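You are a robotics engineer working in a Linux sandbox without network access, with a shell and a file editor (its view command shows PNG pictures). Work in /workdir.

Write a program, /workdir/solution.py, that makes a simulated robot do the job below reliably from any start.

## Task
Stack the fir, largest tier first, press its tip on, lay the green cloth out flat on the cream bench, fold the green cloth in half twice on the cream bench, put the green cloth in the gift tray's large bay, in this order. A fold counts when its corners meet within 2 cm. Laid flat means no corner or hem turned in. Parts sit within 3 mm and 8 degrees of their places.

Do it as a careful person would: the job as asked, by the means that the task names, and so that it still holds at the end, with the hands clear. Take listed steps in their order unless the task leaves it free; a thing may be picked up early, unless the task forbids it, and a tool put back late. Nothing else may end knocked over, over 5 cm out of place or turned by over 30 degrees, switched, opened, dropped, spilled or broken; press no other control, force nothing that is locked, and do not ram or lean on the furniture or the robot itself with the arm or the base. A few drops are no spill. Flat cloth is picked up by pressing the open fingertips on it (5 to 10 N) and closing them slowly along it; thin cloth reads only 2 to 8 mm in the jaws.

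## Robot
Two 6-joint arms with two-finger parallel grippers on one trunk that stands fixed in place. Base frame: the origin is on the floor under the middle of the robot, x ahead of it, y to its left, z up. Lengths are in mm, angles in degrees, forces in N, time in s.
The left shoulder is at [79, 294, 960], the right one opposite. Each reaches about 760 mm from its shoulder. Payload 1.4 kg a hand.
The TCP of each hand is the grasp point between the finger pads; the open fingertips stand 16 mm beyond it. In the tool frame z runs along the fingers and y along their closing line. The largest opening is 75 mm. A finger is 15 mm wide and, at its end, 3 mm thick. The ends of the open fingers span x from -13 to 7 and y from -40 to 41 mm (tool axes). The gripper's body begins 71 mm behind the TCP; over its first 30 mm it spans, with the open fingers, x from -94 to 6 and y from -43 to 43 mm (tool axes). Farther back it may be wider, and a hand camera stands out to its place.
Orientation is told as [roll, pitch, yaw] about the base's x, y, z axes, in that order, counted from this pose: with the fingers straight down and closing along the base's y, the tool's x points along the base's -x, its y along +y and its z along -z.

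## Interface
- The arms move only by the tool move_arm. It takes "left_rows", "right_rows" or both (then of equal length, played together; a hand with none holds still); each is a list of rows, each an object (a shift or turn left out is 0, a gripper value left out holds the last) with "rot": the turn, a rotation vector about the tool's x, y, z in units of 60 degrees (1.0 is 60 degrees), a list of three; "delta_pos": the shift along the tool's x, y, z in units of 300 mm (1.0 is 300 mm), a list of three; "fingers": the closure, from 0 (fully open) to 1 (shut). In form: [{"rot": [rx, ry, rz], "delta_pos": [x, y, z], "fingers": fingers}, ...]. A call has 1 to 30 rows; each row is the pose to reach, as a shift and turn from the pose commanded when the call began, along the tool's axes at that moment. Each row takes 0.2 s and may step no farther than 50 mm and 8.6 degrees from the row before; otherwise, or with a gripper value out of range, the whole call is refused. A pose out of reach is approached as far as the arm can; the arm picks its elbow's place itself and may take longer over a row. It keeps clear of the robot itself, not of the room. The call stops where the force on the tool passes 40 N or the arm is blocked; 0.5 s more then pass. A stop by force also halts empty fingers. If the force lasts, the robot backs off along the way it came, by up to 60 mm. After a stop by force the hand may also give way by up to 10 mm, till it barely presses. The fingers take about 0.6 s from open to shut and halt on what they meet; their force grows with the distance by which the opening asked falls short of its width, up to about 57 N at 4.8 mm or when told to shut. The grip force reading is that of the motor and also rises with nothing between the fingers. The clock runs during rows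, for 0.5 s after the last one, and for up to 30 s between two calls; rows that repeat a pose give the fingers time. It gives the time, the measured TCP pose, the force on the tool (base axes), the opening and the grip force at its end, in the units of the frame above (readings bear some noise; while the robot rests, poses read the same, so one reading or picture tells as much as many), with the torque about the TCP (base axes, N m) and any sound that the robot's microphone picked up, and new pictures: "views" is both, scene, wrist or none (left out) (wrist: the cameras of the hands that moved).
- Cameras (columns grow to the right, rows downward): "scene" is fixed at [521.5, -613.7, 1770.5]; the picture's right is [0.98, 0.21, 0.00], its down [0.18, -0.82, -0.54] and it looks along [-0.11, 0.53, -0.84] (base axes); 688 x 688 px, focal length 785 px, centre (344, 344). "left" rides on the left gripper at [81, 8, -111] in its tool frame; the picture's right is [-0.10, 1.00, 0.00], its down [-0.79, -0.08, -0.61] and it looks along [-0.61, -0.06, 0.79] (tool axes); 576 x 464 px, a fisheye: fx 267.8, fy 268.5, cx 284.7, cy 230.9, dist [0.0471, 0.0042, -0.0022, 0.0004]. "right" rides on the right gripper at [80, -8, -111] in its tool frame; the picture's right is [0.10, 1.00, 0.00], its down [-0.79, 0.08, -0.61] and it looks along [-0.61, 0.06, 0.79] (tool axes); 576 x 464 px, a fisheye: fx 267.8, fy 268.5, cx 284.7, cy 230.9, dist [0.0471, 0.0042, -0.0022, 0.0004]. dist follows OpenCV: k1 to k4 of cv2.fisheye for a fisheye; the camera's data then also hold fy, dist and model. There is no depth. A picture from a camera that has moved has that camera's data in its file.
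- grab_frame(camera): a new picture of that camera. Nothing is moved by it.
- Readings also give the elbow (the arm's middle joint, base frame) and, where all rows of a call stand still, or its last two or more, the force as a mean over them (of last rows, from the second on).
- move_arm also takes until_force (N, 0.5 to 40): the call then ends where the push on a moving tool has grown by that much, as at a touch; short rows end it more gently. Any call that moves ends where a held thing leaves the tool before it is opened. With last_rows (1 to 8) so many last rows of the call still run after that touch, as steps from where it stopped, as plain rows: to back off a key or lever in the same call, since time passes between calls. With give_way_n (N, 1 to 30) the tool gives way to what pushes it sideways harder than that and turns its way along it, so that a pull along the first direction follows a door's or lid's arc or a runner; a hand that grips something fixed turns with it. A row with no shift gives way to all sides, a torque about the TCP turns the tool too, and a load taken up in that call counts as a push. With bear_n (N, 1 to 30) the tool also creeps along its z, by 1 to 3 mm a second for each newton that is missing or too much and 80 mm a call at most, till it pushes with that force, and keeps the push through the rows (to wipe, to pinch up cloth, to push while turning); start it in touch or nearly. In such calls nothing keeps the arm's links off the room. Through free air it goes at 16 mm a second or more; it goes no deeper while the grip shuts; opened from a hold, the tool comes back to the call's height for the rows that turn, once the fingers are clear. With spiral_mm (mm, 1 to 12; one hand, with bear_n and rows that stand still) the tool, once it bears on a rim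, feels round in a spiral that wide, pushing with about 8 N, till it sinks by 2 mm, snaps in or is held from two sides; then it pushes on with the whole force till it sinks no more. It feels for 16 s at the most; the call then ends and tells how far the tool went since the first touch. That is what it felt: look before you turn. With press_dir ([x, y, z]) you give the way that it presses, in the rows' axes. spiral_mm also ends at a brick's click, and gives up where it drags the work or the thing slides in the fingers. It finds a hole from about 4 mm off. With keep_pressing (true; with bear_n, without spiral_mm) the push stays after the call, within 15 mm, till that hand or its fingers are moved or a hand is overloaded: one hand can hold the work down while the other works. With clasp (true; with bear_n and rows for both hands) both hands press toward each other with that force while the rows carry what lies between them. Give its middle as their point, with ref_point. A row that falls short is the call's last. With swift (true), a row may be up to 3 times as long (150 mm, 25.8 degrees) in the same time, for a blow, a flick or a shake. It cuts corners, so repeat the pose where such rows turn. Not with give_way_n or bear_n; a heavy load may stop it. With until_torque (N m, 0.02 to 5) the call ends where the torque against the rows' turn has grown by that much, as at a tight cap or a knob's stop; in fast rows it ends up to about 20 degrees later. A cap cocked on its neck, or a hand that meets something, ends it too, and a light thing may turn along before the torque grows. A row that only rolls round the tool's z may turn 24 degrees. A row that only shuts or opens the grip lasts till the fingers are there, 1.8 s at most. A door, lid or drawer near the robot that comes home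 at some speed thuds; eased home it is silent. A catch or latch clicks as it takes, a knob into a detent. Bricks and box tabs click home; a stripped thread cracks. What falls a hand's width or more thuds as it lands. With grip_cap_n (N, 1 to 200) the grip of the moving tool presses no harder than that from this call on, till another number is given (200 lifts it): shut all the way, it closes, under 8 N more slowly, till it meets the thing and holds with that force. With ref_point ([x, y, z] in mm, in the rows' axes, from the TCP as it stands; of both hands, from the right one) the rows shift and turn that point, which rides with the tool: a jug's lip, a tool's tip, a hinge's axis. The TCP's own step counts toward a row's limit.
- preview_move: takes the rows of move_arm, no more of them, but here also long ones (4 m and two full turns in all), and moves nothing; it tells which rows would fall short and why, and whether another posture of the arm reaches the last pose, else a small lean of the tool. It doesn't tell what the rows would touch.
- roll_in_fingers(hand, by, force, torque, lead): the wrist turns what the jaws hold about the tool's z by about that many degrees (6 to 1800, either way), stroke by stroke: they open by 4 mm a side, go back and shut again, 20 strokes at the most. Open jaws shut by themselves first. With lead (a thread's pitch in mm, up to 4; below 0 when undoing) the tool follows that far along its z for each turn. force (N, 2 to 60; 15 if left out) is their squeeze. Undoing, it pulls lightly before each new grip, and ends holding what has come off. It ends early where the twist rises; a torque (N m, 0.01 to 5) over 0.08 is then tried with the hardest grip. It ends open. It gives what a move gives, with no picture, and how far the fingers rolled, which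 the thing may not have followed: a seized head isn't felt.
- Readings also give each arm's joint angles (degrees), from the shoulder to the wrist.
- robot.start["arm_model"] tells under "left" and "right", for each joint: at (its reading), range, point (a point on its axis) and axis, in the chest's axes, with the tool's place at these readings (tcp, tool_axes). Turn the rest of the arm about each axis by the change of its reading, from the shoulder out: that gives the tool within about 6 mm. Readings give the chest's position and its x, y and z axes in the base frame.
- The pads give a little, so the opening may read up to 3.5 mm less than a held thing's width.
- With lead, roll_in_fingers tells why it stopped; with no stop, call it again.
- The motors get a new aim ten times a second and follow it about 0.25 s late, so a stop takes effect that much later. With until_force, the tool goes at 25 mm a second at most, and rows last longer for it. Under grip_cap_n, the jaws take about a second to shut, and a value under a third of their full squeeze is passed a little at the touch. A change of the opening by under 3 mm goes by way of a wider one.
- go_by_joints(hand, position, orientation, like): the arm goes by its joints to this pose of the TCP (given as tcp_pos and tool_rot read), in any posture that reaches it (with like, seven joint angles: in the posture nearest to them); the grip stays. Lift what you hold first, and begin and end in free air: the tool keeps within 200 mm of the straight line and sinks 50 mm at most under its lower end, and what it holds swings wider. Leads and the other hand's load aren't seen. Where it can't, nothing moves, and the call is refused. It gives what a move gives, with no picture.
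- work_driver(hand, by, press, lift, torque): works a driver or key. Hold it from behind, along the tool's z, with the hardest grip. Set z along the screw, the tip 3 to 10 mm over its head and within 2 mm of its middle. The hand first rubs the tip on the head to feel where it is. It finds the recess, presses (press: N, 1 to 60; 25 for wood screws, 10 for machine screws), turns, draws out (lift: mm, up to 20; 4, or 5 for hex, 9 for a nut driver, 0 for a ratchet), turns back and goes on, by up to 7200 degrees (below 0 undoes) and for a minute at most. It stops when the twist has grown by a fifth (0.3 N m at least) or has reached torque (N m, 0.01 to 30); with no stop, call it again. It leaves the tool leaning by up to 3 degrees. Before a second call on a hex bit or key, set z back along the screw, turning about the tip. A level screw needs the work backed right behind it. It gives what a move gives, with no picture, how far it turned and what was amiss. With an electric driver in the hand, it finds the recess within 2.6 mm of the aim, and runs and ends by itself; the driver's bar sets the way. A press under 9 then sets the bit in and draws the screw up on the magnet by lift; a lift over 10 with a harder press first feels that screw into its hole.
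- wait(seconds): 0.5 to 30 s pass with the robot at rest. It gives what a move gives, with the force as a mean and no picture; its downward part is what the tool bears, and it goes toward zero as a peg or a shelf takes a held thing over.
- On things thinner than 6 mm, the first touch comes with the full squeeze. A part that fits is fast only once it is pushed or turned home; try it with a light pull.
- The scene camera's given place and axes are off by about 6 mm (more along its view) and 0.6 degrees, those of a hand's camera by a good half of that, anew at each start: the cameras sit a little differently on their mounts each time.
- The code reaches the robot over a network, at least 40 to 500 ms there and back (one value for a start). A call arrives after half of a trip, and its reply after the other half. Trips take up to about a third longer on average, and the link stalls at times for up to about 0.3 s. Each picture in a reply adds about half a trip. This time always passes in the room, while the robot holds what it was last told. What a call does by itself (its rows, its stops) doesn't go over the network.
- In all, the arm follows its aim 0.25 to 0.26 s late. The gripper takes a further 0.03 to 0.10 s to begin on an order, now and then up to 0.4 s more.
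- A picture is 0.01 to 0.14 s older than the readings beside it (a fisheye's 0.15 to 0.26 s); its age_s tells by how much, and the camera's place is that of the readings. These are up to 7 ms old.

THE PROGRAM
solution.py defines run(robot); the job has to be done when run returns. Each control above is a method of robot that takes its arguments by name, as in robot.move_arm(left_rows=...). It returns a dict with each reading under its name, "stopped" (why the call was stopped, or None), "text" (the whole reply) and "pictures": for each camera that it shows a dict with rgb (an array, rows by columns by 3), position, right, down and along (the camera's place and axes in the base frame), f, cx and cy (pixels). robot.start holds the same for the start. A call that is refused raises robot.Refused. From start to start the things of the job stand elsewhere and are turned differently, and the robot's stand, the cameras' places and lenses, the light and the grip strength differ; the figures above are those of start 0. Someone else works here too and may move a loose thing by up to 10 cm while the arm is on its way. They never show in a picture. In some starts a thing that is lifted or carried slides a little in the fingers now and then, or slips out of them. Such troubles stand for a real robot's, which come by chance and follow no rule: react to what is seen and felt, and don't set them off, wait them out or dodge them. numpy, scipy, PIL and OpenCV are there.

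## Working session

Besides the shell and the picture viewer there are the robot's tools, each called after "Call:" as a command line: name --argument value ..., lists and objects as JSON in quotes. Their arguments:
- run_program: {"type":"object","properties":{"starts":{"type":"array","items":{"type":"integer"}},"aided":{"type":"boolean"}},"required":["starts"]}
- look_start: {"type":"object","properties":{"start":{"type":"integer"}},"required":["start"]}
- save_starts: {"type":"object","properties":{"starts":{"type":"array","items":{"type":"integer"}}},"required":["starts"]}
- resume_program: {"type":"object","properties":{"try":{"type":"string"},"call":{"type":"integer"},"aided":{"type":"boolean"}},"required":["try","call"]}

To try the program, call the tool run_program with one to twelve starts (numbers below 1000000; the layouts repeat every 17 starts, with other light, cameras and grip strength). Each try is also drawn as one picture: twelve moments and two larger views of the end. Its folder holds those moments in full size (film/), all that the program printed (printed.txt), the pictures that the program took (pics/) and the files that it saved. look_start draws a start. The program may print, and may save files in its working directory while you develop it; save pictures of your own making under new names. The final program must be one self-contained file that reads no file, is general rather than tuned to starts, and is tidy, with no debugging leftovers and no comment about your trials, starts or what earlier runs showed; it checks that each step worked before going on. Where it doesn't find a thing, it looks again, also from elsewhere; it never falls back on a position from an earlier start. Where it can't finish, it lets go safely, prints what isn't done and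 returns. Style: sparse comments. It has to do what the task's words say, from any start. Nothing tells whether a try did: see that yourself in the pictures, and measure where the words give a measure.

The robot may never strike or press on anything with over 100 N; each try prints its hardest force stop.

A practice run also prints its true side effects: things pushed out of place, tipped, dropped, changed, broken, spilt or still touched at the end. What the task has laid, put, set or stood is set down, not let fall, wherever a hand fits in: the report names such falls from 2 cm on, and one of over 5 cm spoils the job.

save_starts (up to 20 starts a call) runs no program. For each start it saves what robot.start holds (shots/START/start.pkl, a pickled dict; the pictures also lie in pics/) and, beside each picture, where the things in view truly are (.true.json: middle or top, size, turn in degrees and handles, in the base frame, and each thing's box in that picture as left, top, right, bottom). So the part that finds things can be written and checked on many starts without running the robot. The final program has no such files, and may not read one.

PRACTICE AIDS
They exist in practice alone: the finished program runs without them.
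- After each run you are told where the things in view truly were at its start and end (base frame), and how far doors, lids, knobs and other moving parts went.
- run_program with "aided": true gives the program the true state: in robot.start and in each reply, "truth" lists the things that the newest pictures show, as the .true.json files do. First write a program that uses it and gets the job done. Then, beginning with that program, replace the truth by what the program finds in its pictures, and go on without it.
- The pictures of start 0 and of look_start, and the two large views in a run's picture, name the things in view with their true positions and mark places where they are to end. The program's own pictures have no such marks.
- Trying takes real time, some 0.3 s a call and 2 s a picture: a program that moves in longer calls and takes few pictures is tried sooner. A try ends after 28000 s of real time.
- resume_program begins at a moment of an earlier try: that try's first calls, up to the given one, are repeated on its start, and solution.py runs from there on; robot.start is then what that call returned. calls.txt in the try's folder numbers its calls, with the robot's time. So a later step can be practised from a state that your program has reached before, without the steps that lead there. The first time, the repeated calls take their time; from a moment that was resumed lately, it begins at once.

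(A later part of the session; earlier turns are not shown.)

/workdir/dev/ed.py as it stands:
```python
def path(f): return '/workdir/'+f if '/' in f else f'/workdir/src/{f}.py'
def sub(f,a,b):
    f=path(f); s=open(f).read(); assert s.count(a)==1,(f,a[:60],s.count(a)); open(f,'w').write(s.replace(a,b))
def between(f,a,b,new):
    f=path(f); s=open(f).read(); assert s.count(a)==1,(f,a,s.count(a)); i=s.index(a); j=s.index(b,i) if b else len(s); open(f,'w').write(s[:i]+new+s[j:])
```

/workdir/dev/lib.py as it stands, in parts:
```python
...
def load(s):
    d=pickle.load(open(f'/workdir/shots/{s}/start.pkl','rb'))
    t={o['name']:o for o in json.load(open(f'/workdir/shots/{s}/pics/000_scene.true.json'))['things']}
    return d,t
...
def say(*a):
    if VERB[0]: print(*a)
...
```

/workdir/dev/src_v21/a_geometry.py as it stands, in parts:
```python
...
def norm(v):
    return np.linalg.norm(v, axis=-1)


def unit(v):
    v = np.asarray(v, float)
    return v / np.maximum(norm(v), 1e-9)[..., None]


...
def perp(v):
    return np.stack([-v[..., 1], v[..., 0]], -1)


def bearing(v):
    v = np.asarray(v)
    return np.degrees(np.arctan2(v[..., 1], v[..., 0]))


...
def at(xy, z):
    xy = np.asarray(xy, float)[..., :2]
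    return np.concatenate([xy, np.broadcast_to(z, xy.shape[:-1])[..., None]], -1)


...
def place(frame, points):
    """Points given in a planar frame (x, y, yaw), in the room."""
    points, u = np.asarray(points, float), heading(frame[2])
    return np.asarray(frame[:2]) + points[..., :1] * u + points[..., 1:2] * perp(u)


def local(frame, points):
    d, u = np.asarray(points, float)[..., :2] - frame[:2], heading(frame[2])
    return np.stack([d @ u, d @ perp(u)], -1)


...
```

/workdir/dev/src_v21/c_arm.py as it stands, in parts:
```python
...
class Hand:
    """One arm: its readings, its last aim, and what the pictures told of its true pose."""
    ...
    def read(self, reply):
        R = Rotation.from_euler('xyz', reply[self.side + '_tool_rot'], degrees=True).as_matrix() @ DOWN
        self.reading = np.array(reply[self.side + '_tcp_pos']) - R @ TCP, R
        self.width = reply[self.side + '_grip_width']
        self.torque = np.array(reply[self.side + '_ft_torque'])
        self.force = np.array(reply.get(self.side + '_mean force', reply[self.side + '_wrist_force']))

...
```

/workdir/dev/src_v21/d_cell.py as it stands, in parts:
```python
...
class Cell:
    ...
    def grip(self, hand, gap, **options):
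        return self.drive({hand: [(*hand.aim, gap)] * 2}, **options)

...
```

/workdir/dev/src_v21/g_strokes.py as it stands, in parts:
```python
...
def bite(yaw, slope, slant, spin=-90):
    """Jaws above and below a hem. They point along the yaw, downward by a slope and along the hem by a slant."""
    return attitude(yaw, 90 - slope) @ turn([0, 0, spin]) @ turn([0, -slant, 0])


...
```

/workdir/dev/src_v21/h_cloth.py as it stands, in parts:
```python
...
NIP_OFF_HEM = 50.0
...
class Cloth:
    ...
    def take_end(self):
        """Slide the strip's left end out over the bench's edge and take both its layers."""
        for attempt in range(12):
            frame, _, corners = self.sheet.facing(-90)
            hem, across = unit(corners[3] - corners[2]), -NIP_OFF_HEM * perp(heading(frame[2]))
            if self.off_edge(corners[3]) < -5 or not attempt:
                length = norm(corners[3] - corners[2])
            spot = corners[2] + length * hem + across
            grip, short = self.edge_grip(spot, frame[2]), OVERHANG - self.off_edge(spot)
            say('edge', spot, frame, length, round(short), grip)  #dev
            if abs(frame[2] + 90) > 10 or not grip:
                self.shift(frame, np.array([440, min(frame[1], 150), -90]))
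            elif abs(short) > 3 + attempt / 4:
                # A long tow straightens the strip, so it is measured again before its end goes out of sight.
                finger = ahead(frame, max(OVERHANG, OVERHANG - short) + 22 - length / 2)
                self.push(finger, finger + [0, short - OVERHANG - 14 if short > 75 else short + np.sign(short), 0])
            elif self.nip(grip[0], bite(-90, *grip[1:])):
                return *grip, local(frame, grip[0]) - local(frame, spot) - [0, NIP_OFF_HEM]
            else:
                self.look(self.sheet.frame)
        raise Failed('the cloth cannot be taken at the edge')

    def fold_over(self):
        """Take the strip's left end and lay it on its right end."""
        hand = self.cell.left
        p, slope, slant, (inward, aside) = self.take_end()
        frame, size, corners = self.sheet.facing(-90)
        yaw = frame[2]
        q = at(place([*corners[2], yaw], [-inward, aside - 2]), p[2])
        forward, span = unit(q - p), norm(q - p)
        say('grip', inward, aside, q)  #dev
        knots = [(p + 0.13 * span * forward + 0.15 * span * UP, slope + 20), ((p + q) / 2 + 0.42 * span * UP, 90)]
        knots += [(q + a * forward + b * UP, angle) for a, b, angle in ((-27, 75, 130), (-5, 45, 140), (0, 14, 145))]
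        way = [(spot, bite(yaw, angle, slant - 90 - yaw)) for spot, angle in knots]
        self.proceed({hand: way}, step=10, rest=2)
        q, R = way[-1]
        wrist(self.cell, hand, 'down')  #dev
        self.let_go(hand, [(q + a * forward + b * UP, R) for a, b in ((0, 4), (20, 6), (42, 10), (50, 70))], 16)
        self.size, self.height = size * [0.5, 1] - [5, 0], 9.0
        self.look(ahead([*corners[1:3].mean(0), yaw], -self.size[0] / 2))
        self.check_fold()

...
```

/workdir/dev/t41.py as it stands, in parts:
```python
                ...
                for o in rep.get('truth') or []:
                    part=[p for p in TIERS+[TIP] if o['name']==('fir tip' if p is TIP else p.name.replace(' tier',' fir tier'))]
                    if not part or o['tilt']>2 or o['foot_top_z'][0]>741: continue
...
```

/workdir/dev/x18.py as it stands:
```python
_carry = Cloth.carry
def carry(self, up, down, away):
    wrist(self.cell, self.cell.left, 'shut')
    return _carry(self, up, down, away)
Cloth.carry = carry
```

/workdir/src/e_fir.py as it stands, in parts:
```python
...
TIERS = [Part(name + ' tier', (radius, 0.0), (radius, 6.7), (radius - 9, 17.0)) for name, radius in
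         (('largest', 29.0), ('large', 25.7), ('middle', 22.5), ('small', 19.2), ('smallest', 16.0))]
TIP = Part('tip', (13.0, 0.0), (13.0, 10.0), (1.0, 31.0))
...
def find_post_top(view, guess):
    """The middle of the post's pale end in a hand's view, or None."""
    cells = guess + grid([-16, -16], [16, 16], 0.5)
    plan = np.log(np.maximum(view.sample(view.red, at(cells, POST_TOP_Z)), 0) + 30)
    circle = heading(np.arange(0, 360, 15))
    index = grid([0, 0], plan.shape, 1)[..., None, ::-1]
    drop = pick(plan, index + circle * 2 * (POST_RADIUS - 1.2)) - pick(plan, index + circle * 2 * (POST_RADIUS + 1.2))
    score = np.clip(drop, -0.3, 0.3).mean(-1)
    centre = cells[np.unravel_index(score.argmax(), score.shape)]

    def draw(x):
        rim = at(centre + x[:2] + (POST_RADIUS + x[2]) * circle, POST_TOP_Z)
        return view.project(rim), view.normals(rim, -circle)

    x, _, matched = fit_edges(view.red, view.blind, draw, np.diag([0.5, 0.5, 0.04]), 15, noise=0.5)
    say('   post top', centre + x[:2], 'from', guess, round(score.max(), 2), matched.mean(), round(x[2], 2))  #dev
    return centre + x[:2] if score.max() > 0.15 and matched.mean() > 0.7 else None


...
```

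```bash
cd /workdir; python3 dev/rep.py 64 220; cat > dev/an31.py <<'E'
import sys,re; sys.path.insert(0,'dev')
from lib import *
for n in sys.argv[1:]:
  for d in sorted(glob.glob(f'/workdir/runs/{int(n):03d}_start*')):
    log=pickle.load(open(d+'/log.pkl','rb')); last=None; out=[]; cnt=0
    for i,(nm,a,r) in enumerate(log):
        T={o['name']:o for o in r.get('truth') or []}
        if 'fir tree foot' in T:
            c=np.array(T['fir tree foot']['centre'][:2])
            cnt=max(cnt,sum(1 for k,o in T.items() if 'fir t' in k and k!='fir tree foot' and norm(np.array(o['centre'][:2])-c)<3 and o['centre'][2]<882))
            if last is None: first=c
            elif norm(c-last)>0.5: out.append(f'{i}({cnt}):{np.int32(c-first).tolist()}')
            last=c
    print(d.split('/')[-1],' '.join(out))
E
python3 dev/an31.py 64 63 60
```

```text
173 |b miss [0.65] |d S [0.64] [0.94] |d S [0.93] [1.0 z5] |f w1.8/1.9 [1,4] chk-2+4,5 |g [2,2] [1,3] w1.9 <10> chk+0+0,6 |p <10> <11> w2.5 <9> chk+3+0,6
185 |b [0.65] |d S [0.64] S [0.59] [0.94] |d S [0.91] [1.0 z2] |f w2.0/2.0 [3,5] chk-1+3,4 |g [3,5] [4,4] w2.2 <16> chk+0+2,6 |p <18> <17> w3.4 <16> chk+2-2,6
187 |b miss miss [0.65] |d S [0.65] [0.94] |d S [0.92] S [0.94] [1.0 z12] |f w1.8/1.8 [4,7] chk-2+3,3 |g [4,6] w2.0 <10> chk+3+0,6 |p <9> w2.6 <8> chk-1+0,7
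188 |b [0.65] |d S [0.65] [0.94] |d S [0.87] [1.0 z4] |f w1.8/1.8 [2,4] chk-2+0,3 |g [3,4] [3,3] w2.1 <8> chk+4+2,9 |p <8> w2.1 <11> chk+0-1,7
189 |b miss [0.65] |d S [0.66] [0.96 z14] |d S [0.87] [1.0 z4] |f w2.0/2.0 [1,2] chk-2+1,2 |g [1,1] [1,3] w2.0 <8> chk+5+1,4 |p <7> w1.2 <9> chk+0+0,5
190 |b [0.65] |d S [0.64] [0.95] |d S [0.92] [1.0 z12] |f w1.9/1.9 [2,5] chk-1+1,3 |g [3,5] [3,4] w2.0 <14> chk+4+3,13 |p <16> w1.7 <18> chk+2-2,7
191 |b [0.65] |d [0.95] |d S [0.93] [1.0 z6] |f w1.9/1.9 [1,3] chk-2+2,3 |g [2,4] [2,3] w2.2 <8> chk+4+4,5 |p <10> w1.8 <10> chk+0-1,6
193 |b [0.65] |d S [0.64] [0.95] |d S [0.93] [1.0 z3] |f w2.0/2.0 [1,4] chk-1+3,3 |g [3,4] [4,4] w2.0 <8> chk+0+1,5 |p <8> <9> w3.4 <8> chk+1+0,6
194 |b miss miss miss [0.65] |d S [0.63] S [0.62] [0.95] |d S [0.85] [0.97 z21] |d S [0.89] [1.0 z4] |f S [0.83] |d S [0.79] S [0.85] [0.98 z24] stretch21 False |d S [0.86] [0.99 z14] stretch11 True [1.0 z5] w1.8/1.6 [5,6] c
195 |b [0.65] |d S [0.65] [0.95] |d S [0.93] [1.0 z4] |f w1.9/1.9 [2,4] chk-2+4,3 |g [2,3] [3,2] w1.9 <6> chk+2+1,15 |p <9> <10> w2.6 <11> chk-2-1,5
196 |b [0.65] |d S [0.65] [0.95] |d S [0.9] [1.0 z12] |f w1.9/1.9 [3,3] chk-1+1,2 |g [4,4] [3,3] w2.2 <8> chk+3+1,5 |p <9> <11> w2.2 <9> chk+0-1,4
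197 |b miss [0.65] |d S [0.65] [0.95] |d S [0.92] [1.0 z6] |f w1.9/1.9 [3,4] chk-1+4,3 |g [3,4] w2.0 <8> chk+4+3,6 |p <9> w1.7 <10> chk-2-3,6
064_start173 64(3):[1, 0] 113(5):[-1, -2] 114(5):[0, -1] 144(6):[0, -2]
064_start185 23(1):[1, 0] 171(6):[0, -1] 172(6):[1, 0]
064_start187 21(0):[0, -1] 22(0):[-1, -1] 29(0):[-2, -3] 30(0):[-1, -2] 55(2):[-1, -3] 108(4):[-1, -4] 147(5):[-1, -5] 148(6):[-1, -4] 150(6):[-1, -5]
064_start188 41(2):[1, 0]
064_start189 56(2):[1, 0] 96(3):[0, -3] 97(3):[0, -1] 141(6):[0, 0] 142(6):[0, -1]
064_start190 140(6):[0, -1]
064_start191 136(6):[0, -1]
064_start193 60(3):[0, -1]
064_start194 30(0):[0, -1] 31(0):[0, 0] 33(1):[-1, 0] 36(1):[0, 2] 67(1):[0, -1] 68(1):[0, 1] 75(2):[1, 2] 90(3):[1, 3] 110(3):[1, 2] 111(3):[1, 0] 112(3):[1, 2] 115(3):[1, 1] 169(6):[0, 0] 170(6):[1, 0]
064_start195 
064_start196 25(1):[0, -1] 64(2):[1, -1] 82(3):[1, -2] 137(5):[1, -3]
064_start197 23(0):[0, -1] 24(0):[-1, -2] 25(0):[0, -1] 79(2):[0, -2] 150(6):[0, -3]
063_start171 43(2):[0, -1] 57(3):[-1, -1] 74(4):[-1, 0] 75(4):[-1, -1] 96(5):[-1, 0] 110(5):[-1, -1] 113(6):[-1, 0] 115(6):[-1, -1]
063_start172 19(0):[-1, -2] 20(1):[0, -1] 22(1):[2, 0] 110(4):[2, -2] 111(4):[0, -4] 112(4):[1, -1] 140(6):[1, -2] 141(6):[1, -1]
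063_start173 
063_start174 127(5):[-1, -1]
063_start176 37(2):[0, -1] 77(4):[0, -2] 120(6):[-1, -2]
063_start177 72(1):[0, -1] 73(1):[0, -3] 74(1):[0, -1] 159(5):[1, -1] 164(6):[0, -1]
063_start179 119(4):[0, -1] 153(5):[-1, -2] 156(6):[0, -2] 157(6):[-1, -2]
063_start181 89(4):[1, 0] 107(5):[0, 0]
063_start184 144(6):[-1, 0]
063_start185 187(5):[0, -1] 188(5):[-1, -1]
063_start186 38(2):[0, -1]
063_start209 95(5):[0, -1]
060_start140 52(2):[-1, 0] 129(5):[-1, -1] 130(5):[-1, 0] 133(6):[-1, -1]
060_start146 21(1):[0, -1] 52(1):[0, -2] 53(2):[0, -3] 54(2):[0, -2] 106(5):[0, -3] 107(5):[-1, -6] 108(5):[0, -3] 112(5):[0, -4] 113(5):[-3, -8] 114(5):[-1, -5] 119(5):[-1, -6] 126(5):[-4, -11] 127(5):[-2, -7] 135(5):[-2, -8] 149(5):[0, -8] 150(5):[-1, -8] 155(6):[-1, -7]
060_start147 66(3):[1, 0] 146(6):[0, -1] 147(6):[0, 0]
060_start148 41(2):[1, 0] 58(3):[1, -1] 127(5):[1, -2] 129(6):[1, -1] 131(6):[0, -2]
060_start149 20(1):[1, 0] 109(5):[2, 0] 114(6):[1, -1] 115(6):[2, 0]
060_start150 23(1):[0, 1] 149(6):[-1, 1]
060_start151 60(2):[1, 0] 113(4):[2, 0] 158(5):[2, -1] 160(5):[1, -1]
060_start152 114(5):[0, -1] 116(5):[-1, -1] 119(6):[-1, -2] 120(6):[-1, -1]
060_start153 127(4):[0, -1]
060_start154 28(1):[1, 1] 48(2):[2, 1]
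060_start155 67(2):[1, 0] 103(4):[1, -1] 144(5):[1, -2] 145(6):[1, -1] 148(6):[0, -2]
060_start156 
```

```bash
cd /workdir; for s in 190 185 193; do echo == $s; sed -n '/STEP g/,/STEP p/p' runs/064_start$s/say.txt | tail -32 | cut -c1-140 | grep -v "hidden\|shows\|lags\|NOTE" | head -22; done
```

```text
== 190
  . 234 l t 443.7 n 4 [421.7 326.5 741.9] e [-1.8 -4. 2.4] F [-2.1 -1.2 2.5] w 0.0 
  . 235 l t 445.1 n 4 [422.9 325.5 787.1] e [1.1 -1.1 -2.9] F [2.8 -0.3 -0.3] w 0.0 
  . 236 l t 446.9 n 6 [361.5 302.1 983. ] e [1.5 2.1 -2. ] F [1.5 0.5 0.6] w 0.0 
SHEET [414.2 184.5 -3. ] [33] [147. 380. 146. 375.] area 0.927
TRUE [[487, -7, 741], [490, -6, 741], [483, 368, 724], [485, 365, 725]] 0.53 759.0
edge [435.5 374.7] [414.2 184.5 -93. ] 381.40393635137696 -1 (array([434.3, 352.2, 741. ]), 20, 45)
  . 238 l t 450.6 n 13 [400.5 374.4 808.7] e [-1. 1.6 -0.5] F [0.2 0.7 0. ] w 59.8 
   glance left 54 / 62 twist [-15.3 -10.3 1. 0.9 -1.5 -0.2] x [-0.4 0.1 1.3 0.7 -0.3 0.2] sd [4.5 5. 5.1] [4.2 2.4 2.5]
  . 239 l t 453.8 n 12 [430.4 344.8 736.4] e [-1.8 0.8 0.2] F [0.2 0.4 -2.1] w 59.8 
  . 240 l t 456.1 n 9 [434.5 341.7 771.2] e [0.1 -0.2 1. ] F [-0.6 -1. 0.9] w 59.8 
  . 242 l t 459.9 n 15 [434. 351.1 747.3] e [-0.2 -1.1 4.3] F [-0.4 -0.9 3. ] w 2.0 
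PINCH [2.0]
grip 22.478313202152805 -50.000000000000014 [438.5 15.9 741. ]
  . 244 l t 466.6 n 49 [435. 121.3 853. ] e [-2.1 -0.9 -0.7] F [-0.9 0.5 -0.6] w 2.2 
  . 245 l t 471.0 n 49 [438. 15.3 755.8] e [-0.5 -0.5 0.8] F [-0.8 2.8 1.6] w 2.2 
  . 247 l t 474.1 n 12 [440.1 -34. 823.8] e [1. 0.1 -1.2] F [-0.2 1.9 -1.1] w 16.2 
  . 248 l t 478.4 n 18 [334.1 70.6 948.8] e [-0.6 0.9 -0.7] F [1.4 -1.7 0.7] w 75.0 
   glance left 146 / 150 twist [-13.7 -14.5 0.4 -0.4 -1.3 -0.6] x [-0.3 -3.1 -1.8 -0.6 -0.4 -0.2] sd [4.3 4.6 4.4] [1.1 1.1 0.8]
SHEET [419.6 78.9 89.6] [30] [184. 151. 187. 153.] area 0.989
TRUE [[487, -8, 741], [490, -6, 741], [493, -12, 742], [500, -4, 744]] 0.27 765.0
  . 249 l t 484.6 n 26 [308.6 136.3 949.2] e [-0.8 1.4 0.7] F [1.2 0. -0.4] w 75.0 
   glance left 65 / 70 twist [-14.6 -11.2 -1.4 -0.1 -1.9 -0.6] x [1.7 -0.2 0.3 -0.2 -0.5 -0.1] sd [3.5 2.9 2.8] [0.9 1.7 1.8]
== 185
  . 269 l t 576.0 n 7 [426.3 477.5 741.1] e [-1.9 -6. 2.4] F [-2.2 -2.5 5.1] w 0.0 
  . 270 l t 577.5 n 4 [425.8 477. 788.3] e [-0.5 -0.5 -1.8] F [1.5 0.2 -0.9] w 0.0 
  . 271 l t 580.0 n 8 [251.6 530.6 984.6] e [-1.2 0.8 -0.4] F [0.3 2.2 0.8] w 0.0 
SHEET [416. 337.1 175.6] [26] [149. 379. 146. 381.] area 0.942
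TRUE [[485, 138, 741], [487, 141, 741], [494, 517, 727], [494, 513, 728]] 0.52 759.0
edge [443.6 524.5] [416. 337.1 -94.4] 379.9190813619737 2 (array([442.2, 505.8, 741. ]), 26, 45)
  . 273 l t 584.1 n 13 [407.5 523.3 807.7] e [-1.2 0.6 -0.2] F [0.3 0. 0.1] w 59.8 
   glance left 56 / 64 twist [4.2 -5.7 6.6 -2.6 -0.9 1.2] x [0.9 -2. 2.7 0.5 -0.1 -0.2] sd [4.9 4.8 5.5] [4.1 2.1 3.3]
  . 274 l t 587.6 n 12 [439.6 494.6 733.8] e [-0.3 -0.1 -1.2] F [0.7 2.4 -1. ] w 59.8 
  . 275 l t 590.2 n 9 [441. 492.7 767.3] e [-1.2 -0. -1.7] F [0.4 1.4 -1.8] w 59.8 
  . 277 l t 594.4 n 15 [442.6 504.1 748.1] e [0.5 -1.9 5. ] F [-0.3 -2.5 3.3] w 2.2 
PINCH [2.2]
grip 18.733432404301112 -50.00000000000003 [434.9 163.5 741. ]
  . 279 l t 601.6 n 51 [435.6 283.2 859.2] e [-1. -0.5 -0.6] F [-1.4 0.5 0.2] w 2.3 
  . 280 l t 606.6 n 51 [434.7 162.8 754.9] e [-0.2 -0.7 -0.1] F [-0.4 0.5 1.3] w 2.3 
  . 282 l t 610.5 n 13 [432.2 114.3 822.9] e [-1.6 0.7 -2.1] F [-0.2 -0.1 -1.9] w 16.2 
  . 283 l t 615.5 n 21 [424.6 300. 948.9] e [0. 0.6 -1.4] F [-0.2 0.3 -0.6] w 74.8 
   glance left 46 / 46 twist [1. -7.6 2.5 -2.1 0.2 1. ] x [-0.5 0.5 1.9 -0.1 -0.1 0.3] sd [4. 3.4 3.3] [1.6 2. 1.2]
SHEET [419.5 233.3 88.2] [10] [187. 151. 185. 150.] area 0.994
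TRUE [[485, 138, 741], [487, 141, 741], [492, 144, 743], [495, 150, 744]] 0.27 764.0
  . 284 l t 618.4 n 6 [382.3 380.1 947.6] e [-2.2 0. -1.8] F [1.8 1.2 0.4] w 74.8 
   glance left 46 / 46 twist [1.4 -8.4 4.4 -2.2 -0.5 1.3] x [0. -0.1 0.7 -0.1 -0.1 0. ] sd [3.3 3. 2.6] [1.7 1.6 1.7]
== 193
  . 217 l t 412.8 n 4 [423.5 331.6 744. ] e [-2.4 -4.3 2.2] F [-1.4 -1.9 4. ] w 0.0 
  . 218 l t 414.1 n 4 [423.5 331.5 789.7] e [0. -0.1 -0.3] F [0.4 0.3 -0.6] w 0.0 
  . 219 l t 416.2 n 7 [358.4 301.1 983.5] e [-1.6 1.1 -1.5] F [1.5 -0.1 1.3] w 0.0 
SHEET [417.2 190.4 177. ] [33] [147. 376. 146. 382.] area 0.929
TRUE [[488, -5, 741], [491, -2, 741], [488, 371, 726], [490, 368, 726]] 0.52 759.0
edge [441.2 378.4] [417.2 190.4 -93. ] 379.9098813908861 0 (array([440.1, 357.4, 741. ]), 20, 45)
  . 221 l t 420.0 n 13 [407.5 378.6 809.5] e [0.2 0.6 0.3] F [-0.4 -0.4 1.2] w 60.1 
   glance left 45 / 52 twist [-5.9 -7.2 2.3 0.4 -0.7 -0.1] x [-0.1 1.1 -0.1 -0.6 -0. 0.1] sd [4.1 5. 5.1] [3.9 2.1 2.2]
  . 222 l t 422.9 n 11 [437.6 349.9 737.3] e [-0.2 0.7 1.1] F [-1. 0.4 1.5] w 60.1 
  . 223 l t 425.3 n 9 [439.3 348. 770.9] e [-0.8 0.9 0.7] F [-0.9 0.4 0.5] w 60.1 
  . 225 l t 429.1 n 15 [440.3 356.4 747.2] e [0.2 -1.1 4.2] F [-1.1 -0.9 3.2] w 2.0 
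PINCH [2.0]
grip 20.97720783186122 -49.99999999999997 [438.4 19.5 741. ]
  . 227 l t 435.8 n 49 [438.1 125.3 854.3] e [-1. -0.8 0.5] F [-1.8 0.9 0.8] w 2.0 
  . 228 l t 440.1 n 49 [439.3 19.3 754.9] e [0.9 -0.2 -0.1] F [-0.5 2.6 1.6] w 2.0 
  . 230 l t 443.3 n 12 [438.1 -29.2 825.2] e [-0.1 1.3 0.2] F [-1.2 3.6 0.5] w 16.0 
  . 231 l t 447.8 n 19 [394.7 176.7 948.4] e [0.7 0.7 -1.1] F [2.1 0.1 0.5] w 75.0 
   glance left 48 / 49 twist [-4.6 -6.6 1.9 -0. -0.5 -0.7] x [0.6 1. 1.6 0.2 -0.2 0.3] sd [3.8 3. 3.1] [1.7 1.7 0.9]
SHEET [418.4 86. 88.5] [16] [186. 151. 186. 145.] area 0.992
TRUE [[488, -5, 741], [491, -2, 741], [486, -5, 742], [492, 0, 743]] 0.27 765.0
  . 232 l t 450.0 n 6 [365.3 265.9 947.3] e [-0.2 -0.3 -1.2] F [1.3 0.3 -0.2] w 75.0 
   glance left 47 / 49 twist [-4.3 -5.3 3.2 0.1 -0.6 -0.5] x [0.5 -0.2 1. 0. -0.1 -0. ] sd [3.5 2.6 2.5] [1.9 1.3 1.1]
```

```bash
cd /workdir; cat dev/an28.py; cat dev/devhead.py 2>/dev/null | head -40; cat dev/build.sh; grep -n "def bite" -A14 src/g_strokes.py
```

```text
from lib import *
G=[];Pk=[]
for run in sys.argv[1:]:
  for d in sorted(glob.glob(f'/workdir/runs/{int(run):03d}_*')):
    T=open(d+'/say.txt').read()
    if 'STEP p' not in T: continue
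    f=lambda T:(lambda t:np.array(eval(t[5:t.index(']]')+2])))([l for l in T.split('\n') if l.startswith('TRUE')][-1])
    a,b=f(T.split('STEP p')[0]),f(T); g=-(a[1:]-a[0])[:,1::-1]; p=(b[1:]-b[0])[:,1::-1]
    G.append(g);Pk.append(p)
    gr=[l for l in T.split('\n') if l.startswith('grip')][-1].split()[1:3]
    if max(norm(g).max(),norm(p).max())>12: print(run,d.split('start')[1],g.tolist(),p.tolist(),np.round(np.array(gr,float)),a[:,2]-741)
for n,X in (('fold2',G),('end',Pk)): X=np.array(X); print(n,'(along, toward 1st crease) B C D median',np.median(X,0).tolist(),'sd',X.std(0).round(1).tolist())
#!/bin/bash
cd /workdir
if [ "$1" = final ]; then cat src/[a-z]_*.py | grep -v '#dev$' > solution.py
else cat src/[a-z]_*.py "$@" dev/devtail.py > solution.py; fi
python3 -m py_compile solution.py && wc -l solution.py; date
53:def bite(yaw, slope, slant, spin=-90):
54-    """Jaws above and below a hem. They point along the yaw, downward by a slope and along the hem by a slant."""
55-    return attitude(yaw, 90 - slope) @ turn([0, 0, spin]) @ turn([0, -slant, 0])
56-
57-
58-def jaw_pose(tip, R, gap):
59-    """The pose and gap at which the lower fingertip is at a point."""
60-    return tip + gap / 2 * np.sign(R[2, 1]) * R[:, 1], R, gap
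61-
62-
63-def finger_choices(cell, hand, track, swings, apart):
64-    """Ways for a shut hand's tip along a track, leaning to the side that apart names, as (merit, poses)."""
65-    tilts = TILTS[(norm(TILTS) < 56) & (TILTS % 8 == 0).all(1)]
66-    turns, found = Rotation.from_rotvec(tilts, degrees=True).as_matrix(), []
67-    for yaw in range(-150, 181, 30):
```

```bash
cd /workdir; cat > dev/an32.py <<'E'
import re,sys; sys.path.insert(0,'dev')
from lib import *
num=lambda s:[float(x) for x in re.findall(r'-?\d+\.?\d*',s)]
X=[];Y=[];N=[]
for run in sys.argv[1:]:
  for d in sorted(glob.glob(f'/workdir/runs/{int(run):03d}_*')):
    try: T=open(d+'/say.txt').read()
    except: continue
    if 'STEP p' not in T or 'STEP g' not in T: continue
    g=T.split('STEP g')[1].split('STEP p')[0]; a,b=g.rsplit('\ngrip',1)
    t0=np.array(num(re.findall('TRUE (.*)',a)[-1])[:12]).reshape(4,3); t1=np.array(num(re.findall('TRUE (.*)',b)[-1])[:12]).reshape(4,3)
    o=np.argsort(t0[:,1]); lo,hi=o[:2],o[2:]
    e=num(re.findall('\nedge (.*)',a)[-1]); yaw=e[4]; p=np.array(e[7:9]); q=np.array(num(b.split('\n')[0])[2:4]); inward=num(b.split('\n')[0])[0]
    tyaw=bearing(t0[lo].mean(0)[:2]-t0[hi].mean(0)[:2]); F=np.array([*t0[lo].mean(0)[:2],tyaw])
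    lp,lq=local(F,p),local(F,q)
    res=local(F,t1[hi].mean(0))-local(F,t1[lo].mean(0))
    X.append([yaw-tyaw,tyaw+90,lp[0]+353,lp[1]+50,lq[0]+21,lq[1]+52,e[10]-20,e[11]-45]); Y.append(res); N.append(d[-12:])
X=np.array(X);Y=np.array(Y)
print(len(X),'mean',X.mean(0),'sd',X.std(0)); print(Y.mean(0),Y.std(0))
A=np.column_stack([X[:,:7],np.ones(len(X))]); k=norm(Y)<16; c=np.linalg.lstsq(A[k],Y[k],rcond=None)[0]; print(np.round(c.T,2).tolist()); print(Y[k].std(0),(Y-A@c)[k].std(0))
for n,x,y in zip(N,X,Y):
    if norm(y)>8.5: print(n,x,y)
E
python3 dev/an32.py 50 51 52 53 54 55 56 57 58 59 60 63 64
```

```text
92 mean [ -3.3   0.1 -10.    2.   -1.4   2.6   1.5   0. ] sd [1.3 1.  2.5 2.4 3.3 2.1 2.6 0. ]
[ 0.1 -0.1] [4.5 3.8]
[[-0.07, 0.51, 0.92, 0.22, 0.99, -0.74, 0.61, 11.01], [-0.57, 0.59, 0.34, -1.17, 0.14, 1.03, -0.06, 1.38]]
[4.3 3.7] [2.6 2.7]
/053_start94 [-5.1  0.1 -8.7  3.1 -9.   4.2  0.   0. ] [-9.5  1. ]
/053_start96 [ -3.5   2.6 -10.6   6.3  -9.2   1.6   0.    0. ] [-7.4 -9.7]
/053_start99 [ -1.8  -0.5 -11.9   2.6  -5.3   0.6   0.    0. ] [-10.   -3.1]
058_start117 [-1.3  0.  -6.7  4.  -1.2  0.9  6.   0. ] [14.  -5.5]
058_start128 [ -1.6  -1.1 -11.4   2.4   1.5   0.5   0.    0. ] [ 5.7 -8.4]
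/058_start96 [-2.1 -0.7 -7.8  8.2  2.6 15.6  0.   0. ] [-7.1  9.9]
063_start185 [ 3.  -4.8 -2.8 -0.3 -0.9 -3.3  6.   0. ] [ 14.4 -10.3]
064_start185 [ -3.2  -1.2 -12.3  -1.6  -1.9   0.4   6.    0. ] [-7.7  7.3]
```

```bash
cd /workdir; cat >> dev/an32.py <<'E'
for s in (0,6): m=X[:,6]==s; print(s,m.sum(),X[m].mean(0),'Y',Y[m].mean(0),np.median(Y[m],0),Y[m].std(0))
print('sd sum',(X[:,2]+X[:,4]).std(),(X[:,5]-X[:,3]).std())
L=np.array([int(n.split('start')[1])%17 for n in N])
for l in range(17): print(l,Y[L==l].round().astype(int).tolist(),(X[L==l,2]+X[L==l,4]+11).round().astype(int).tolist())
E
python3 dev/an32.py 50 51 52 53 54 55 56 57 58 59 60 63 64 | tail -20
```

```text
0 69 [-3.4  0.3 -9.7  2.3 -1.6  2.8  0.   0. ] Y [-0.7  0.1] [-1.  0.] [4.2 3.7]
6 23 [ -2.9  -0.3 -11.    1.2  -0.6   2.3   6.    0. ] Y [ 2.7 -0.6] [ 3.  -0.1] [4.7 4.1]
sd sum 3.553219263971104 2.3669297677758165
0 [[-1, 2], [4, -4], [2, -1], [-3, -2], [4, -2]] [-5, 4, -3, -6, -1]
1 [[-6, 2], [2, 0], [0, 3], [0, -3], [-1, 0], [1, 0]] [-4, 4, -1, -1, 0, 0]
2 [[-2, -3], [8, 2], [6, 1], [-6, 2], [-6, 5], [1, 0], [6, 2]] [-2, 4, 1, -5, -4, 2, 0]
3 [[0, -1], [6, 3], [-2, 0], [-3, 3], [-1, 2], [1, 8]] [0, 5, -1, 0, -2, 3]
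4 [[2, 0], [-1, -4], [-5, -2], [0, 1], [1, 4]] [-2, 1, -3, 2, -1]
5 [[1, 1]] [-2]
6 [[6, -4], [4, -5], [-2, 3], [-4, -1], [-4, 2], [-1, 0]] [4, 4, 2, -1, -1, 1]
7 [[-1, -6], [3, -2], [4, 4], [0, -1], [3, 6], [4, 0]] [-1, -2, 4, -4, 1, -3]
8 [[-5, -6], [0, 0], [2, -4], [1, -1], [-5, 3], [-2, -4]] [-7, -1, 1, 2, -2, -1]
9 [[-9, 1], [-1, -3], [6, -8], [-5, 6], [-5, 2], [3, 5]] [-7, 2, 1, -2, -6, 4]
10 [[-3, -8], [5, -1], [5, 1], [1, 1], [5, 5]] [-9, 1, 5, -3, -1]
11 [[-7, -10], [7, -3], [-1, -3], [-7, 10], [-6, -2], [-4, -2], [0, 2]] [-9, 6, 1, 6, -4, -1, -1]
12 [[-7, 2], [-3, 2], [5, 3], [-2, 4]] [-7, 3, 1, -3]
13 [[-3, -5], [4, -6], [6, -1], [3, -5], [-3, 3]] [-7, 5, 6, 2, -1]
14 [[-10, -3], [2, 1], [5, -1], [-1, -2], [1, 3]] [-6, 3, 2, -1, 2]
15 [[1, 0], [5, 2], [14, -6], [0, 1], [0, 0], [14, -10], [-8, 7]] [1, 5, 3, -3, -3, 7, -3]
16 [[-4, 3], [-1, 6], [2, -5], [-5, 3], [-4, 3]] [-6, 2, 0, 1, -2]
```

```bash
cd /workdir; for r in 55 57 58 59 60 63 64; do echo $r $(cat runs/0${r}_*/say.txt | grep -c "NOTE miss") $(cat runs/0${r}_*/say.txt | grep -c "seated"); done; cat > dev/an33.py <<'E'
import re,sys; sys.path.insert(0,'dev')
from lib import *
num=lambda s:[float(x) for x in re.findall(r'-?\d+\.?\d*',s)]
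for run in sys.argv[1:]:
  A=[]
  for d in sorted(glob.glob(f'/workdir/runs/{int(run):03d}_start*')):
    L=open(d+'/say.txt').read().split('\n'); log=pickle.load(open(d+'/log.pkl','rb')); E=[]
    for i,l in enumerate(L):
        if l.startswith('pick '): name=l[5:].split(' right')[0].split(' left')[0]
        if l.startswith('   off') and 'glance' in L[i-1]:
            call=int(L[i-2].split()[1]); T={o['name']:o for o in log[call][2]['truth']}
            o=T.get('fir tip' if name=='tip' else name.replace(' tier',' fir tier'))
            if not o or 'fir tree foot' not in T: continue
            h=Hand('right',log[call][2]); x=unit(h.reading[1][:2,0])
            e=np.array(o['centre'][:2])-T['fir tree foot']['centre'][:2]+num(l)
            j=i
            while not any(k in L[j] for k in ('seated','miss','post top')) and j<len(L)-1: j+=1
            E.append([e@x,e@perp(x),'seated' not in L[j],[p.name for p in TIERS+[TIP]].index(name)])
    E=np.array(E); A+=list(E)
    if len(sys.argv)<3: print(d[-12:],np.round(E[:,:3],1).tolist())
  A=np.array(A); print(run,len(A),np.round(A.mean(0),2).tolist(),np.round(A.std(0),2).tolist(),[np.round(A[A[:,3]==k,:3].mean(0),2).tolist() for k in range(6)])
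E
python3 dev/an33.py 59 60 63; python3 dev/an33.py 64
```

```text
55 1 72
57 0 0
58 1 74
59 0 72
60 4 72
63 2 67
64 8 72
59 72 [-0.25, 0.09, 0.0, 2.5] [0.5, 0.53, 0.0, 1.71] [[-0.16, 0.14, 0.0], [-0.16, 0.22, 0.0], [-0.38, 0.08, 0.0], [-0.27, -0.04, 0.0], [0.04, 0.13, 0.0], [-0.57, -0.0, 0.0]]
60 76 [-0.11, 0.34, 0.05, 2.58] [0.46, 0.51, 0.22, 1.7] [[-0.24, 0.11, 0.0], [-0.23, 0.29, 0.0], [0.07, 0.33, 0.0], [0.01, 0.47, 0.0], [-0.12, 0.47, 0.25], [-0.14, 0.33, 0.0]]
63 69 [-0.2, 0.23, 0.03, 2.46] [0.64, 0.54, 0.17, 1.72] [[-0.22, -0.01, 0.0], [-0.03, 0.16, 0.08], [-0.31, 0.27, 0.0], [0.08, 0.37, 0.0], [-0.08, 0.44, 0.08], [-0.68, 0.16, 0.0]]
064_start173 [[-0.0, 0.8, 0.0], [-0.2, 0.2, 0.0], [-0.4, 0.7, 0.0], [-0.5, 0.3, 0.0], [0.1, -0.2, 1.0], [-0.8, -0.1, 0.0], [-1.3, 1.0, 0.0]]
064_start185 [[0.1, 0.8, 0.0], [-0.1, 0.4, 0.0], [-0.6, 0.8, 0.0], [-0.4, 0.4, 0.0], [0.7, 0.6, 0.0], [0.3, -0.4, 0.0]]
064_start187 [[1.1, -0.3, 1.0], [1.0, 0.7, 1.0], [2.3, -0.2, 0.0], [0.2, -0.3, 0.0], [-0.2, 0.5, 0.0], [0.8, 0.8, 0.0], [-0.5, 0.1, 0.0], [0.2, 0.1, 0.0]]
064_start188 [[-0.4, -0.2, 0.0], [-0.2, 0.1, 0.0], [-0.8, -0.8, 0.0], [-0.2, -0.3, 0.0], [-0.0, -0.3, 0.0], [-0.7, -0.4, 0.0]]
064_start189 [[-0.2, 0.0, 0.0], [-0.7, 0.5, 0.0], [-0.6, 0.1, 0.0], [-1.2, 0.2, 1.0], [-0.5, 0.8, 0.0], [-1.0, 0.4, 0.0], [-1.7, -0.1, 0.0]]
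064_start190 [[0.7, -0.5, 0.0], [0.3, 1.4, 0.0], [-0.1, 1.2, 0.0], [-0.2, 1.6, 0.0], [-0.3, 1.2, 0.0], [-0.4, 0.9, 0.0]]
064_start191 [[-0.1, 0.1, 0.0], [-0.5, 0.3, 0.0], [-0.5, 0.5, 0.0], [-0.7, 0.5, 0.0], [-0.4, -0.2, 0.0], [-0.4, 0.0, 0.0]]
064_start193 [[0.3, -0.1, 0.0], [0.4, -0.0, 0.0], [0.1, 0.4, 0.0], [0.2, -0.3, 0.0], [-0.2, 0.4, 0.0], [-1.1, -0.2, 0.0]]
064_start194 [[-3.4, 0.1, 0.0], [-1.1, 0.5, 1.0], [-1.3, 0.2, 0.0], [-0.5, 0.3, 0.0], [-0.0, 0.6, 1.0], [-0.9, 0.3, 1.0], [0.7, -0.2, 0.0], [-1.4, 0.6, 0.0], [1.7, -0.6, 0.0]]
064_start195 [[-0.8, -0.1, 0.0], [-0.4, 0.1, 0.0], [0.1, 1.2, 0.0], [-0.5, 0.6, 0.0], [-0.8, 1.0, 0.0], [-1.2, 0.7, 0.0]]
064_start196 [[1.8, 0.7, 0.0], [-0.1, 1.3, 0.0], [0.4, 0.8, 0.0], [0.6, 1.0, 0.0], [0.1, 0.9, 0.0], [0.8, 0.3, 0.0]]
064_start197 [[-1.3, 0.6, 1.0], [-0.2, -0.3, 0.0], [0.2, 0.2, 0.0], [-0.2, 1.2, 0.0], [0.0, 0.2, 0.0], [-0.2, 1.1, 0.0], [-0.4, 0.2, 0.0]]
64 80 [-0.22, 0.34, 0.1, 2.42] [0.79, 0.51, 0.3, 1.71] [[0.06, 0.14, 0.2], [-0.27, 0.36, 0.08], [-0.27, 0.58, 0.0], [-0.18, 0.42, 0.2], [-0.35, 0.42, 0.08], [-0.35, 0.12, 0.0]]
```

```bash
cd /workdir; sed -n '/^pick largest/,/^pick middle/p' runs/064_start194/say.txt | cut -c1-170 | tail -n +22 | head -52; sed -n '/^pick largest/,/^pick large /p' runs/064_start187/say.txt | cut -c1-170 | tail -n +11 | head -40
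```

```text
  . 23 r t 49.0 n 4 [428.5 -27.3 752.4] e [-0.8 -0.5 0.8] F [-0.7 -0.9 1. ] w 75.0 
  . 24 r t 50.4 n 4 [427.3 -27.6 743.8] e [-0. -1.3 1.9] F [-1.3 -1.8 0.9] w 75.0 
  . 25 r t 51.6 n 3 [427.6 -28. 742.5] e [0.3 -1.7 1.5] F [0.1 0.9 2.2] w 74.8 
  . 26 r t 52.8 n 3 [427.7 -28.3 742.3] e [0.4 -2. 2. ] F [-1.9 -1.7 3. ] w 74.8 
  . 27 r t 54.8 n 3 [428.9 -27.7 742.7] e [1.7 -1.5 2.4] F [-0.8 -0.8 1.5] w 55.0 
  . 28 r t 56.2 n 4 [428.2 -27. 788.4] e [-1.1 -0.1 -1.3] F [0. 0.9 -1.9] w 55.0 
  . 29 r t 58.8 n 9 [354.6 -150.9 892.1] e [-0. -0.9 0.4] F [0.3 -0.1 -0.4] w 55.0 
   glance right 106 / 109 twist [-2. -21.4 6.3 -3.7 2. -0.7] x [8.3 4.7 3. 0.3 -0.9 0.8] sd [3.2 3.4 3. ] [0.6 0.5 0.6]
   held [-5.2 -0. 3. ] [3.3 -3.1 -1. ] 0.86
   post top [368.5 -192.6] from [369.3 -191.8] 0.3 1.0 -0.15
  . 30 r t 61.4 n 9 [365.7 -192.8 884.2] e [-0.2 -1. 0.6] F [1. 1.9 2.5] w 55.0 
   glance right 106 / 108 twist [4.5 -16.4 10. -3.4 1.4 -0.1] x [1.4 0.9 -0.3 0.1 0.2 0.1] sd [2. 1.8 1.6] [0.5 0.4 0.5]
   off [-1. 0.2]
  . 31 r t 62.3 n 1 [366.8 -191.6 883.9] e [0.3 -0.7 0.5] F [-0.7 -0.6 1. ] w 55.0 
   off [-0.8 -0.2]
  . 32 r t 63.2 n 1 [366.7 -191.9 883.7] e [0.7 -0.9 0.2] F [-2.8 -1.9 1.1] w 55.0 
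   off [-0.6 0.2]
  . 33 r t 65.0 n 6 [365.7 -193. 873.1] e [-0.4 -1.7 1.7] F [-0.1 0.4 1. ] w 55.0 
  . 34 r t 66.3 n 3 [366. -193.2 867.6] e [-0.1 -1.5 0.9] F [0.1 -0.2 0.7] w 55.0 
  . 35 r t 67.5 n 3 [366.1 -192.6 861.6] e [0. -0.9 0.8] F [-0.4 -0.2 0.6] w 55.0 
  . 36 r t 70.1 n 10 [365.4 -193.1 786.8] e [-0.9 -1.5 3.4] F [-1.4 -0.7 4. ] w 55.0 
  . 37 r t 70.9 n 1 [365.3 -193.5 788. ] e [-0.9 -1.7 1.1] F [1.8 0.7 -1.5] w 55.0 
  . 38 r t 72.1 n 2 [365.6 -192.9 787.7] e [-0.6 -1.2 0.7] F [-0.7 -0.2 -0.5] w 75.0 
  . 39 r t 73.7 n 5 [366. -191.4 911.9] e [-0.2 0.4 -0.7] F [0.5 0.2 -1.5] w 75.0 
   seated 0.23758814
fetch large tier right [424.3 -19.4]
pick large tier right [536.1 8.4] [0. -28. 32.9]
  . 41 r t 78.6 n 16 [537.9 7.8 822.6] e [0.5 -1.4 1.8] F [-3.1 -1.9 -0.1] w 75.0 
   glance right 64 / 65 twist [-6.1 -14. -6.8 -2.9 3.6 -0.6] x [1.9 3.7 -1.9 -0.4 -0.4 0.4] sd [3.9 3.8 4.6] [2.3 0.8 1.2]
   spots [([541.9, 16.9], 26.5), ([442.2, 55.0], 19.7), ([511.4, -58.9], 16.5)]
  . 42 r t 80.6 n 2 [543.5 16.8 779.9] e [0.3 -1. 1. ] F [-0.1 -0.8 1.3] w 71.0 
  . 43 r t 82.0 n 4 [544.1 16.4 751.2] e [0.9 -1.4 1.3] F [-1. -0.2 0.3] w 71.0 
  . 44 r t 83.6 n 5 [541.1 16. 743. ] e [1.4 -0.7 3.4] F [-4. -3.4 4.9] w 70.8 
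  . 45 r t 84.8 n 3 [541.1 16.3 743.3] e [1.4 -0.4 2.7] F [-3.1 -2.8 1.6] w 70.8 
  . 46 r t 86.4 n 3 [541.4 16.8 743.5] e [1.7 0.2 3. ] F [-1.7 -1.7 2.5] w 49.6 
  . 47 r t 87.8 n 4 [541.3 16.8 785.6] e [-1.9 -0.8 -2.4] F [0.9 0.3 -0.6] w 49.6 
  . 48 r t 89.7 n 6 [423.6 -20.5 781.9] e [-1.9 -2. -2.9] F [0.7 1.4 1. ] w 49.6 
  . 49 r t 91.3 n 5 [424.4 -19. 749.9] e [-1.1 -0.6 0.1] F [-0.7 -0.3 0.4] w 49.6 
  . 50 r t 92.7 n 4 [424.4 -19.4 746. ] e [0.9 0.7 5.6] F [-3.1 -3.6 13.2] w 49.6 
  . 51 r t 93.9 n 3 [424.8 -19.7 747.4] e [1.3 0.5 2.1] F [-0.3 -0.4 3.4] w 49.6 
  . 52 r t 95.1 n 2 [426.2 -20.8 748. ] e [2.7 -0.7 2.6] F [-0.3 -1.6 3.2] w 71.6 
  . 53 r t 96.3 n 3 [424.3 -19.3 786.2] e [-1.3 -0.9 -1.7] F [-0.3 -0.1 -2.6] w 71.6 
pick large tier right [424.3 -19.4] [0. 21. 147.6]
  . 54 r t 101.2 n 20 [427.3 -22.1 790.1] e [-0. -0.9 0.4] F [-0.7 -1.1 0.4] w 74.8 
   glance right 71 / 90 twist [3.5 -24.3 -2.8 -3.6 1.8 -0.6] x [0.4 4.4 -1.8 1.1 -0.1 0.1] sd [1.1 1.3 1.5] [0.6 0.8 1.3]
   spots [([357.0, -85.5], 14.3), ([442.4, 52.1], 20.1), ([424.7, -19.5], 26.0), ([509.6, -61.1], 15.9)]
  . 55 r t 103.2 n 1 [427.5 -22.1 781. ] e [-0.2 -0.7 0.3] F [-0.8 -0.9 0.3] w 71.6 
  . 56 r t 104.7 n 4 [427.2 -21.5 752. ] e [-0.6 -0.1 0.3] F [-0. -0. 0.6] w 71.6 
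  . 57 r t 106.1 n 4 [425.8 -21.6 742.1] e [0.3 -0.5 0.2] F [0.2 -0. 0.4] w 71.6 
  . 58 r t 107.3 n 3 [425.9 -21.6 741. ] e [0.4 -0.6 0.8] F [-0.2 0.1 2.4] w 71.6 
  . 59 r t 108.5 n 3 [425.8 -21.4 741. ] e [0.2 -0.5 1.5] F [-1.9 -2.4 2.4] w 71.6 
  . 60 r t 110.4 n 3 [427.5 -20.3 740.8] e [1.9 0.8 1.5] F [0.1 0.6 1.8] w 48.4 
  . 15 r t 39.1 n 10 [341.7 -145.1 890.7] e [0.2 -0.5 -0.1] F [1.8 1.4 -0.5] w 55.2 
   glance right 144 / 147 twist [1.7 -0.7 -0.6 -0.7 0.6 -6.4] x [1.5 0.4 -0.3 0.2 -0.4 -0. ] sd [3.2 3.1 2.9] [0.5 0.7 0.7]
   held [-4.5 -0. 2.6] [0.5 1.8 0.6] 0.97
   post top [322.1 -185.6] from [322. -184.5] 0.3 1.0 -0.23
  . 16 r t 42.0 n 9 [321.9 -189. 881.9] e [1.2 0.5 -0.8] F [-0.8 -0.4 -0.5] w 55.2 
   glance right 147 / 151 twist [1.9 -0. -0.1 -0.5 0.3 -6.4] x [0.4 1.5 -0.2 0.3 -0.1 0.1] sd [2.1 1.8 1.5] [0.4 0.6 0.6]
   off [-1.6 -1.9]
  . 17 r t 43.3 n 1 [321. -188.7 881.3] e [1.3 0.9 -1.4] F [1.4 0.9 -0.2] w 55.2 
   off [-0.4 -0.7]
  . 18 r t 44.3 n 1 [320.2 -188.7 881.7] e [0.9 1.5 -1. ] F [1.2 0.6 -1.4] w 55.2 
   off [0.4 -0.8]
  . 19 r t 45.3 n 1 [319.9 -189.6 881.7] e [0.2 1.2 -1. ] F [1.5 1.1 -0.3] w 55.2 
   off [0.7 0.1]
  . 20 r t 46.3 n 1 [320.6 -189.6 882.2] e [0.4 1.1 -0.5] F [0.7 -0.2 -0.7] w 55.2 
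   off [-0. 0.1]
  . 21 r t 48.3 n 6 [318.6 -191.8 875.3] e [-1.6 -1.1 4. ] F [2.9 3.1 8.7] w 55.2 
  . 22 r t 49.7 n 3 [318.4 -192.7 874. ] e [-2.1 -3.3 8.2] F [1.8 4.6 16.3] w 55.2 
NOTE miss
  . 23 r t 51.1 n 3 [320.4 -191.1 889. ] e [-0.2 -1.7 -1.8] F [0.4 0.5 -1. ] w 55.2 
  . 24 r t 54.9 n 13 [341. -147.1 890.4] e [-0.6 -1.4 -0.3] F [-0.8 -0.3 -0.1] w 55.2 
   glance right 144 / 148 twist [3. -0.1 -0.9 -0.5 0.2 -6.4] x [-0.3 0.7 0.2 0.1 0. 0.1] sd [1. 1. 0.8] [0.4 0.5 0.5]
   held [-4.5 -0. 2.6] [0.6 1.8 0.6] 0.97
   post top [322. -186.7] from [322.1 -185.6] 0.3 1.0 -0.19
  . 25 r t 57.7 n 9 [318.2 -189.5 881.5] e [-2.2 1. -1.3] F [0.4 0.5 0.3] w 55.2 
   glance right 148 / 151 twist [2.1 1.4 -0.2 -0.3 0.1 -6.3] x [-0.1 0.2 -0.2 0. 0. -0. ] sd [1. 1. 0.8] [0.3 0.5 0.5]
   off [2.3 -1.2]
  . 26 r t 58.9 n 1 [319.4 -190.4 881.6] e [-2.8 1. -1. ] F [-0.3 -0.5 -1.2] w 55.2 
   off [1. -0.2]
  . 27 r t 59.9 n 1 [320.5 -190.8 881.9] e [-2.5 0.8 -0.7] F [-1.2 -1.1 -1.1] w 55.2 
   off [-0.1 0.2]
  . 28 r t 61.9 n 6 [320.5 -192.5 874.8] e [-2.5 -0.9 3.4] F [1. 1.6 6.5] w 55.2 
  . 29 r t 63.3 n 3 [318.4 -195.5 874.7] e [-1.9 -5. 9. ] F [3.4 5. 17.1] w 55.2 
NOTE miss
  . 30 r t 64.7 n 3 [322.1 -192. 889.3] e [1.7 -1.3 -1.4] F [2.4 2.6 -0.9] w 55.2 
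  . 31 r t 68.5 n 13 [340.8 -146.5 894.3] e [-0.7 0.2 3.5] F [-0.5 -0.3 0.3] w 55.2 
   glance right 147 / 148 twist [2.8 0.4 -0.8 -0.4 0.2 -6.3] x [0.1 -0. -0. 0. -0. -0. ] sd [0.9 0.9 0.7] [0.3 0.5 0.5]
   held [-4.5 -0. 2.6] [0.6 1.8 0.7] 0.97
   post top [321.2 -187.4] from [322. -186.7] 0.3 1.0 -0.13
  . 32 r t 71.5 n 9 [318.9 -190.6 882.4] e [-0.7 0.6 -0.4] F [0.6 0.6 -0.5] w 55.2 
   glance right 150 / 151 twist [2.1 1.6 -0.3 -0.3 0.2 -6.3] x [0. 0.3 -0. 0. -0. 0. ] sd [0.9 0.8 0.7] [0.3 0.4 0.5]
```

```bash
cd /workdir; python3 - <<'E'
import sys; sys.path.insert(0,'dev')
from ed import *
sub('h_cloth','''                return *grip, local(frame, grip[0]) - local(frame, spot) - [0, NIP_OFF_HEM]
''','''                return *grip, norm(grip[0][:2] - spot)
''')
sub('h_cloth','''        p, slope, slant, (inward, aside) = self.take_end()
''','''        p, slope, slant, inward = self.take_end()
''')
sub('h_cloth','''        q = at(place([*corners[2], yaw], [-inward, aside - 2]), p[2])
''','''        # Steeper jaws take a deeper bite.
        q = at(place([*corners[2], yaw], [(20 - slope) / 2 - inward, -NIP_OFF_HEM - 2]), p[2])
''')
sub('h_cloth',"say('grip', inward, aside, q)","say('grip', inward, -50, q)")
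E
dev/build.sh dev/xlib.py dev/x18.py
```

```text
2419 solution.py
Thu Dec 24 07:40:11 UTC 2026
```

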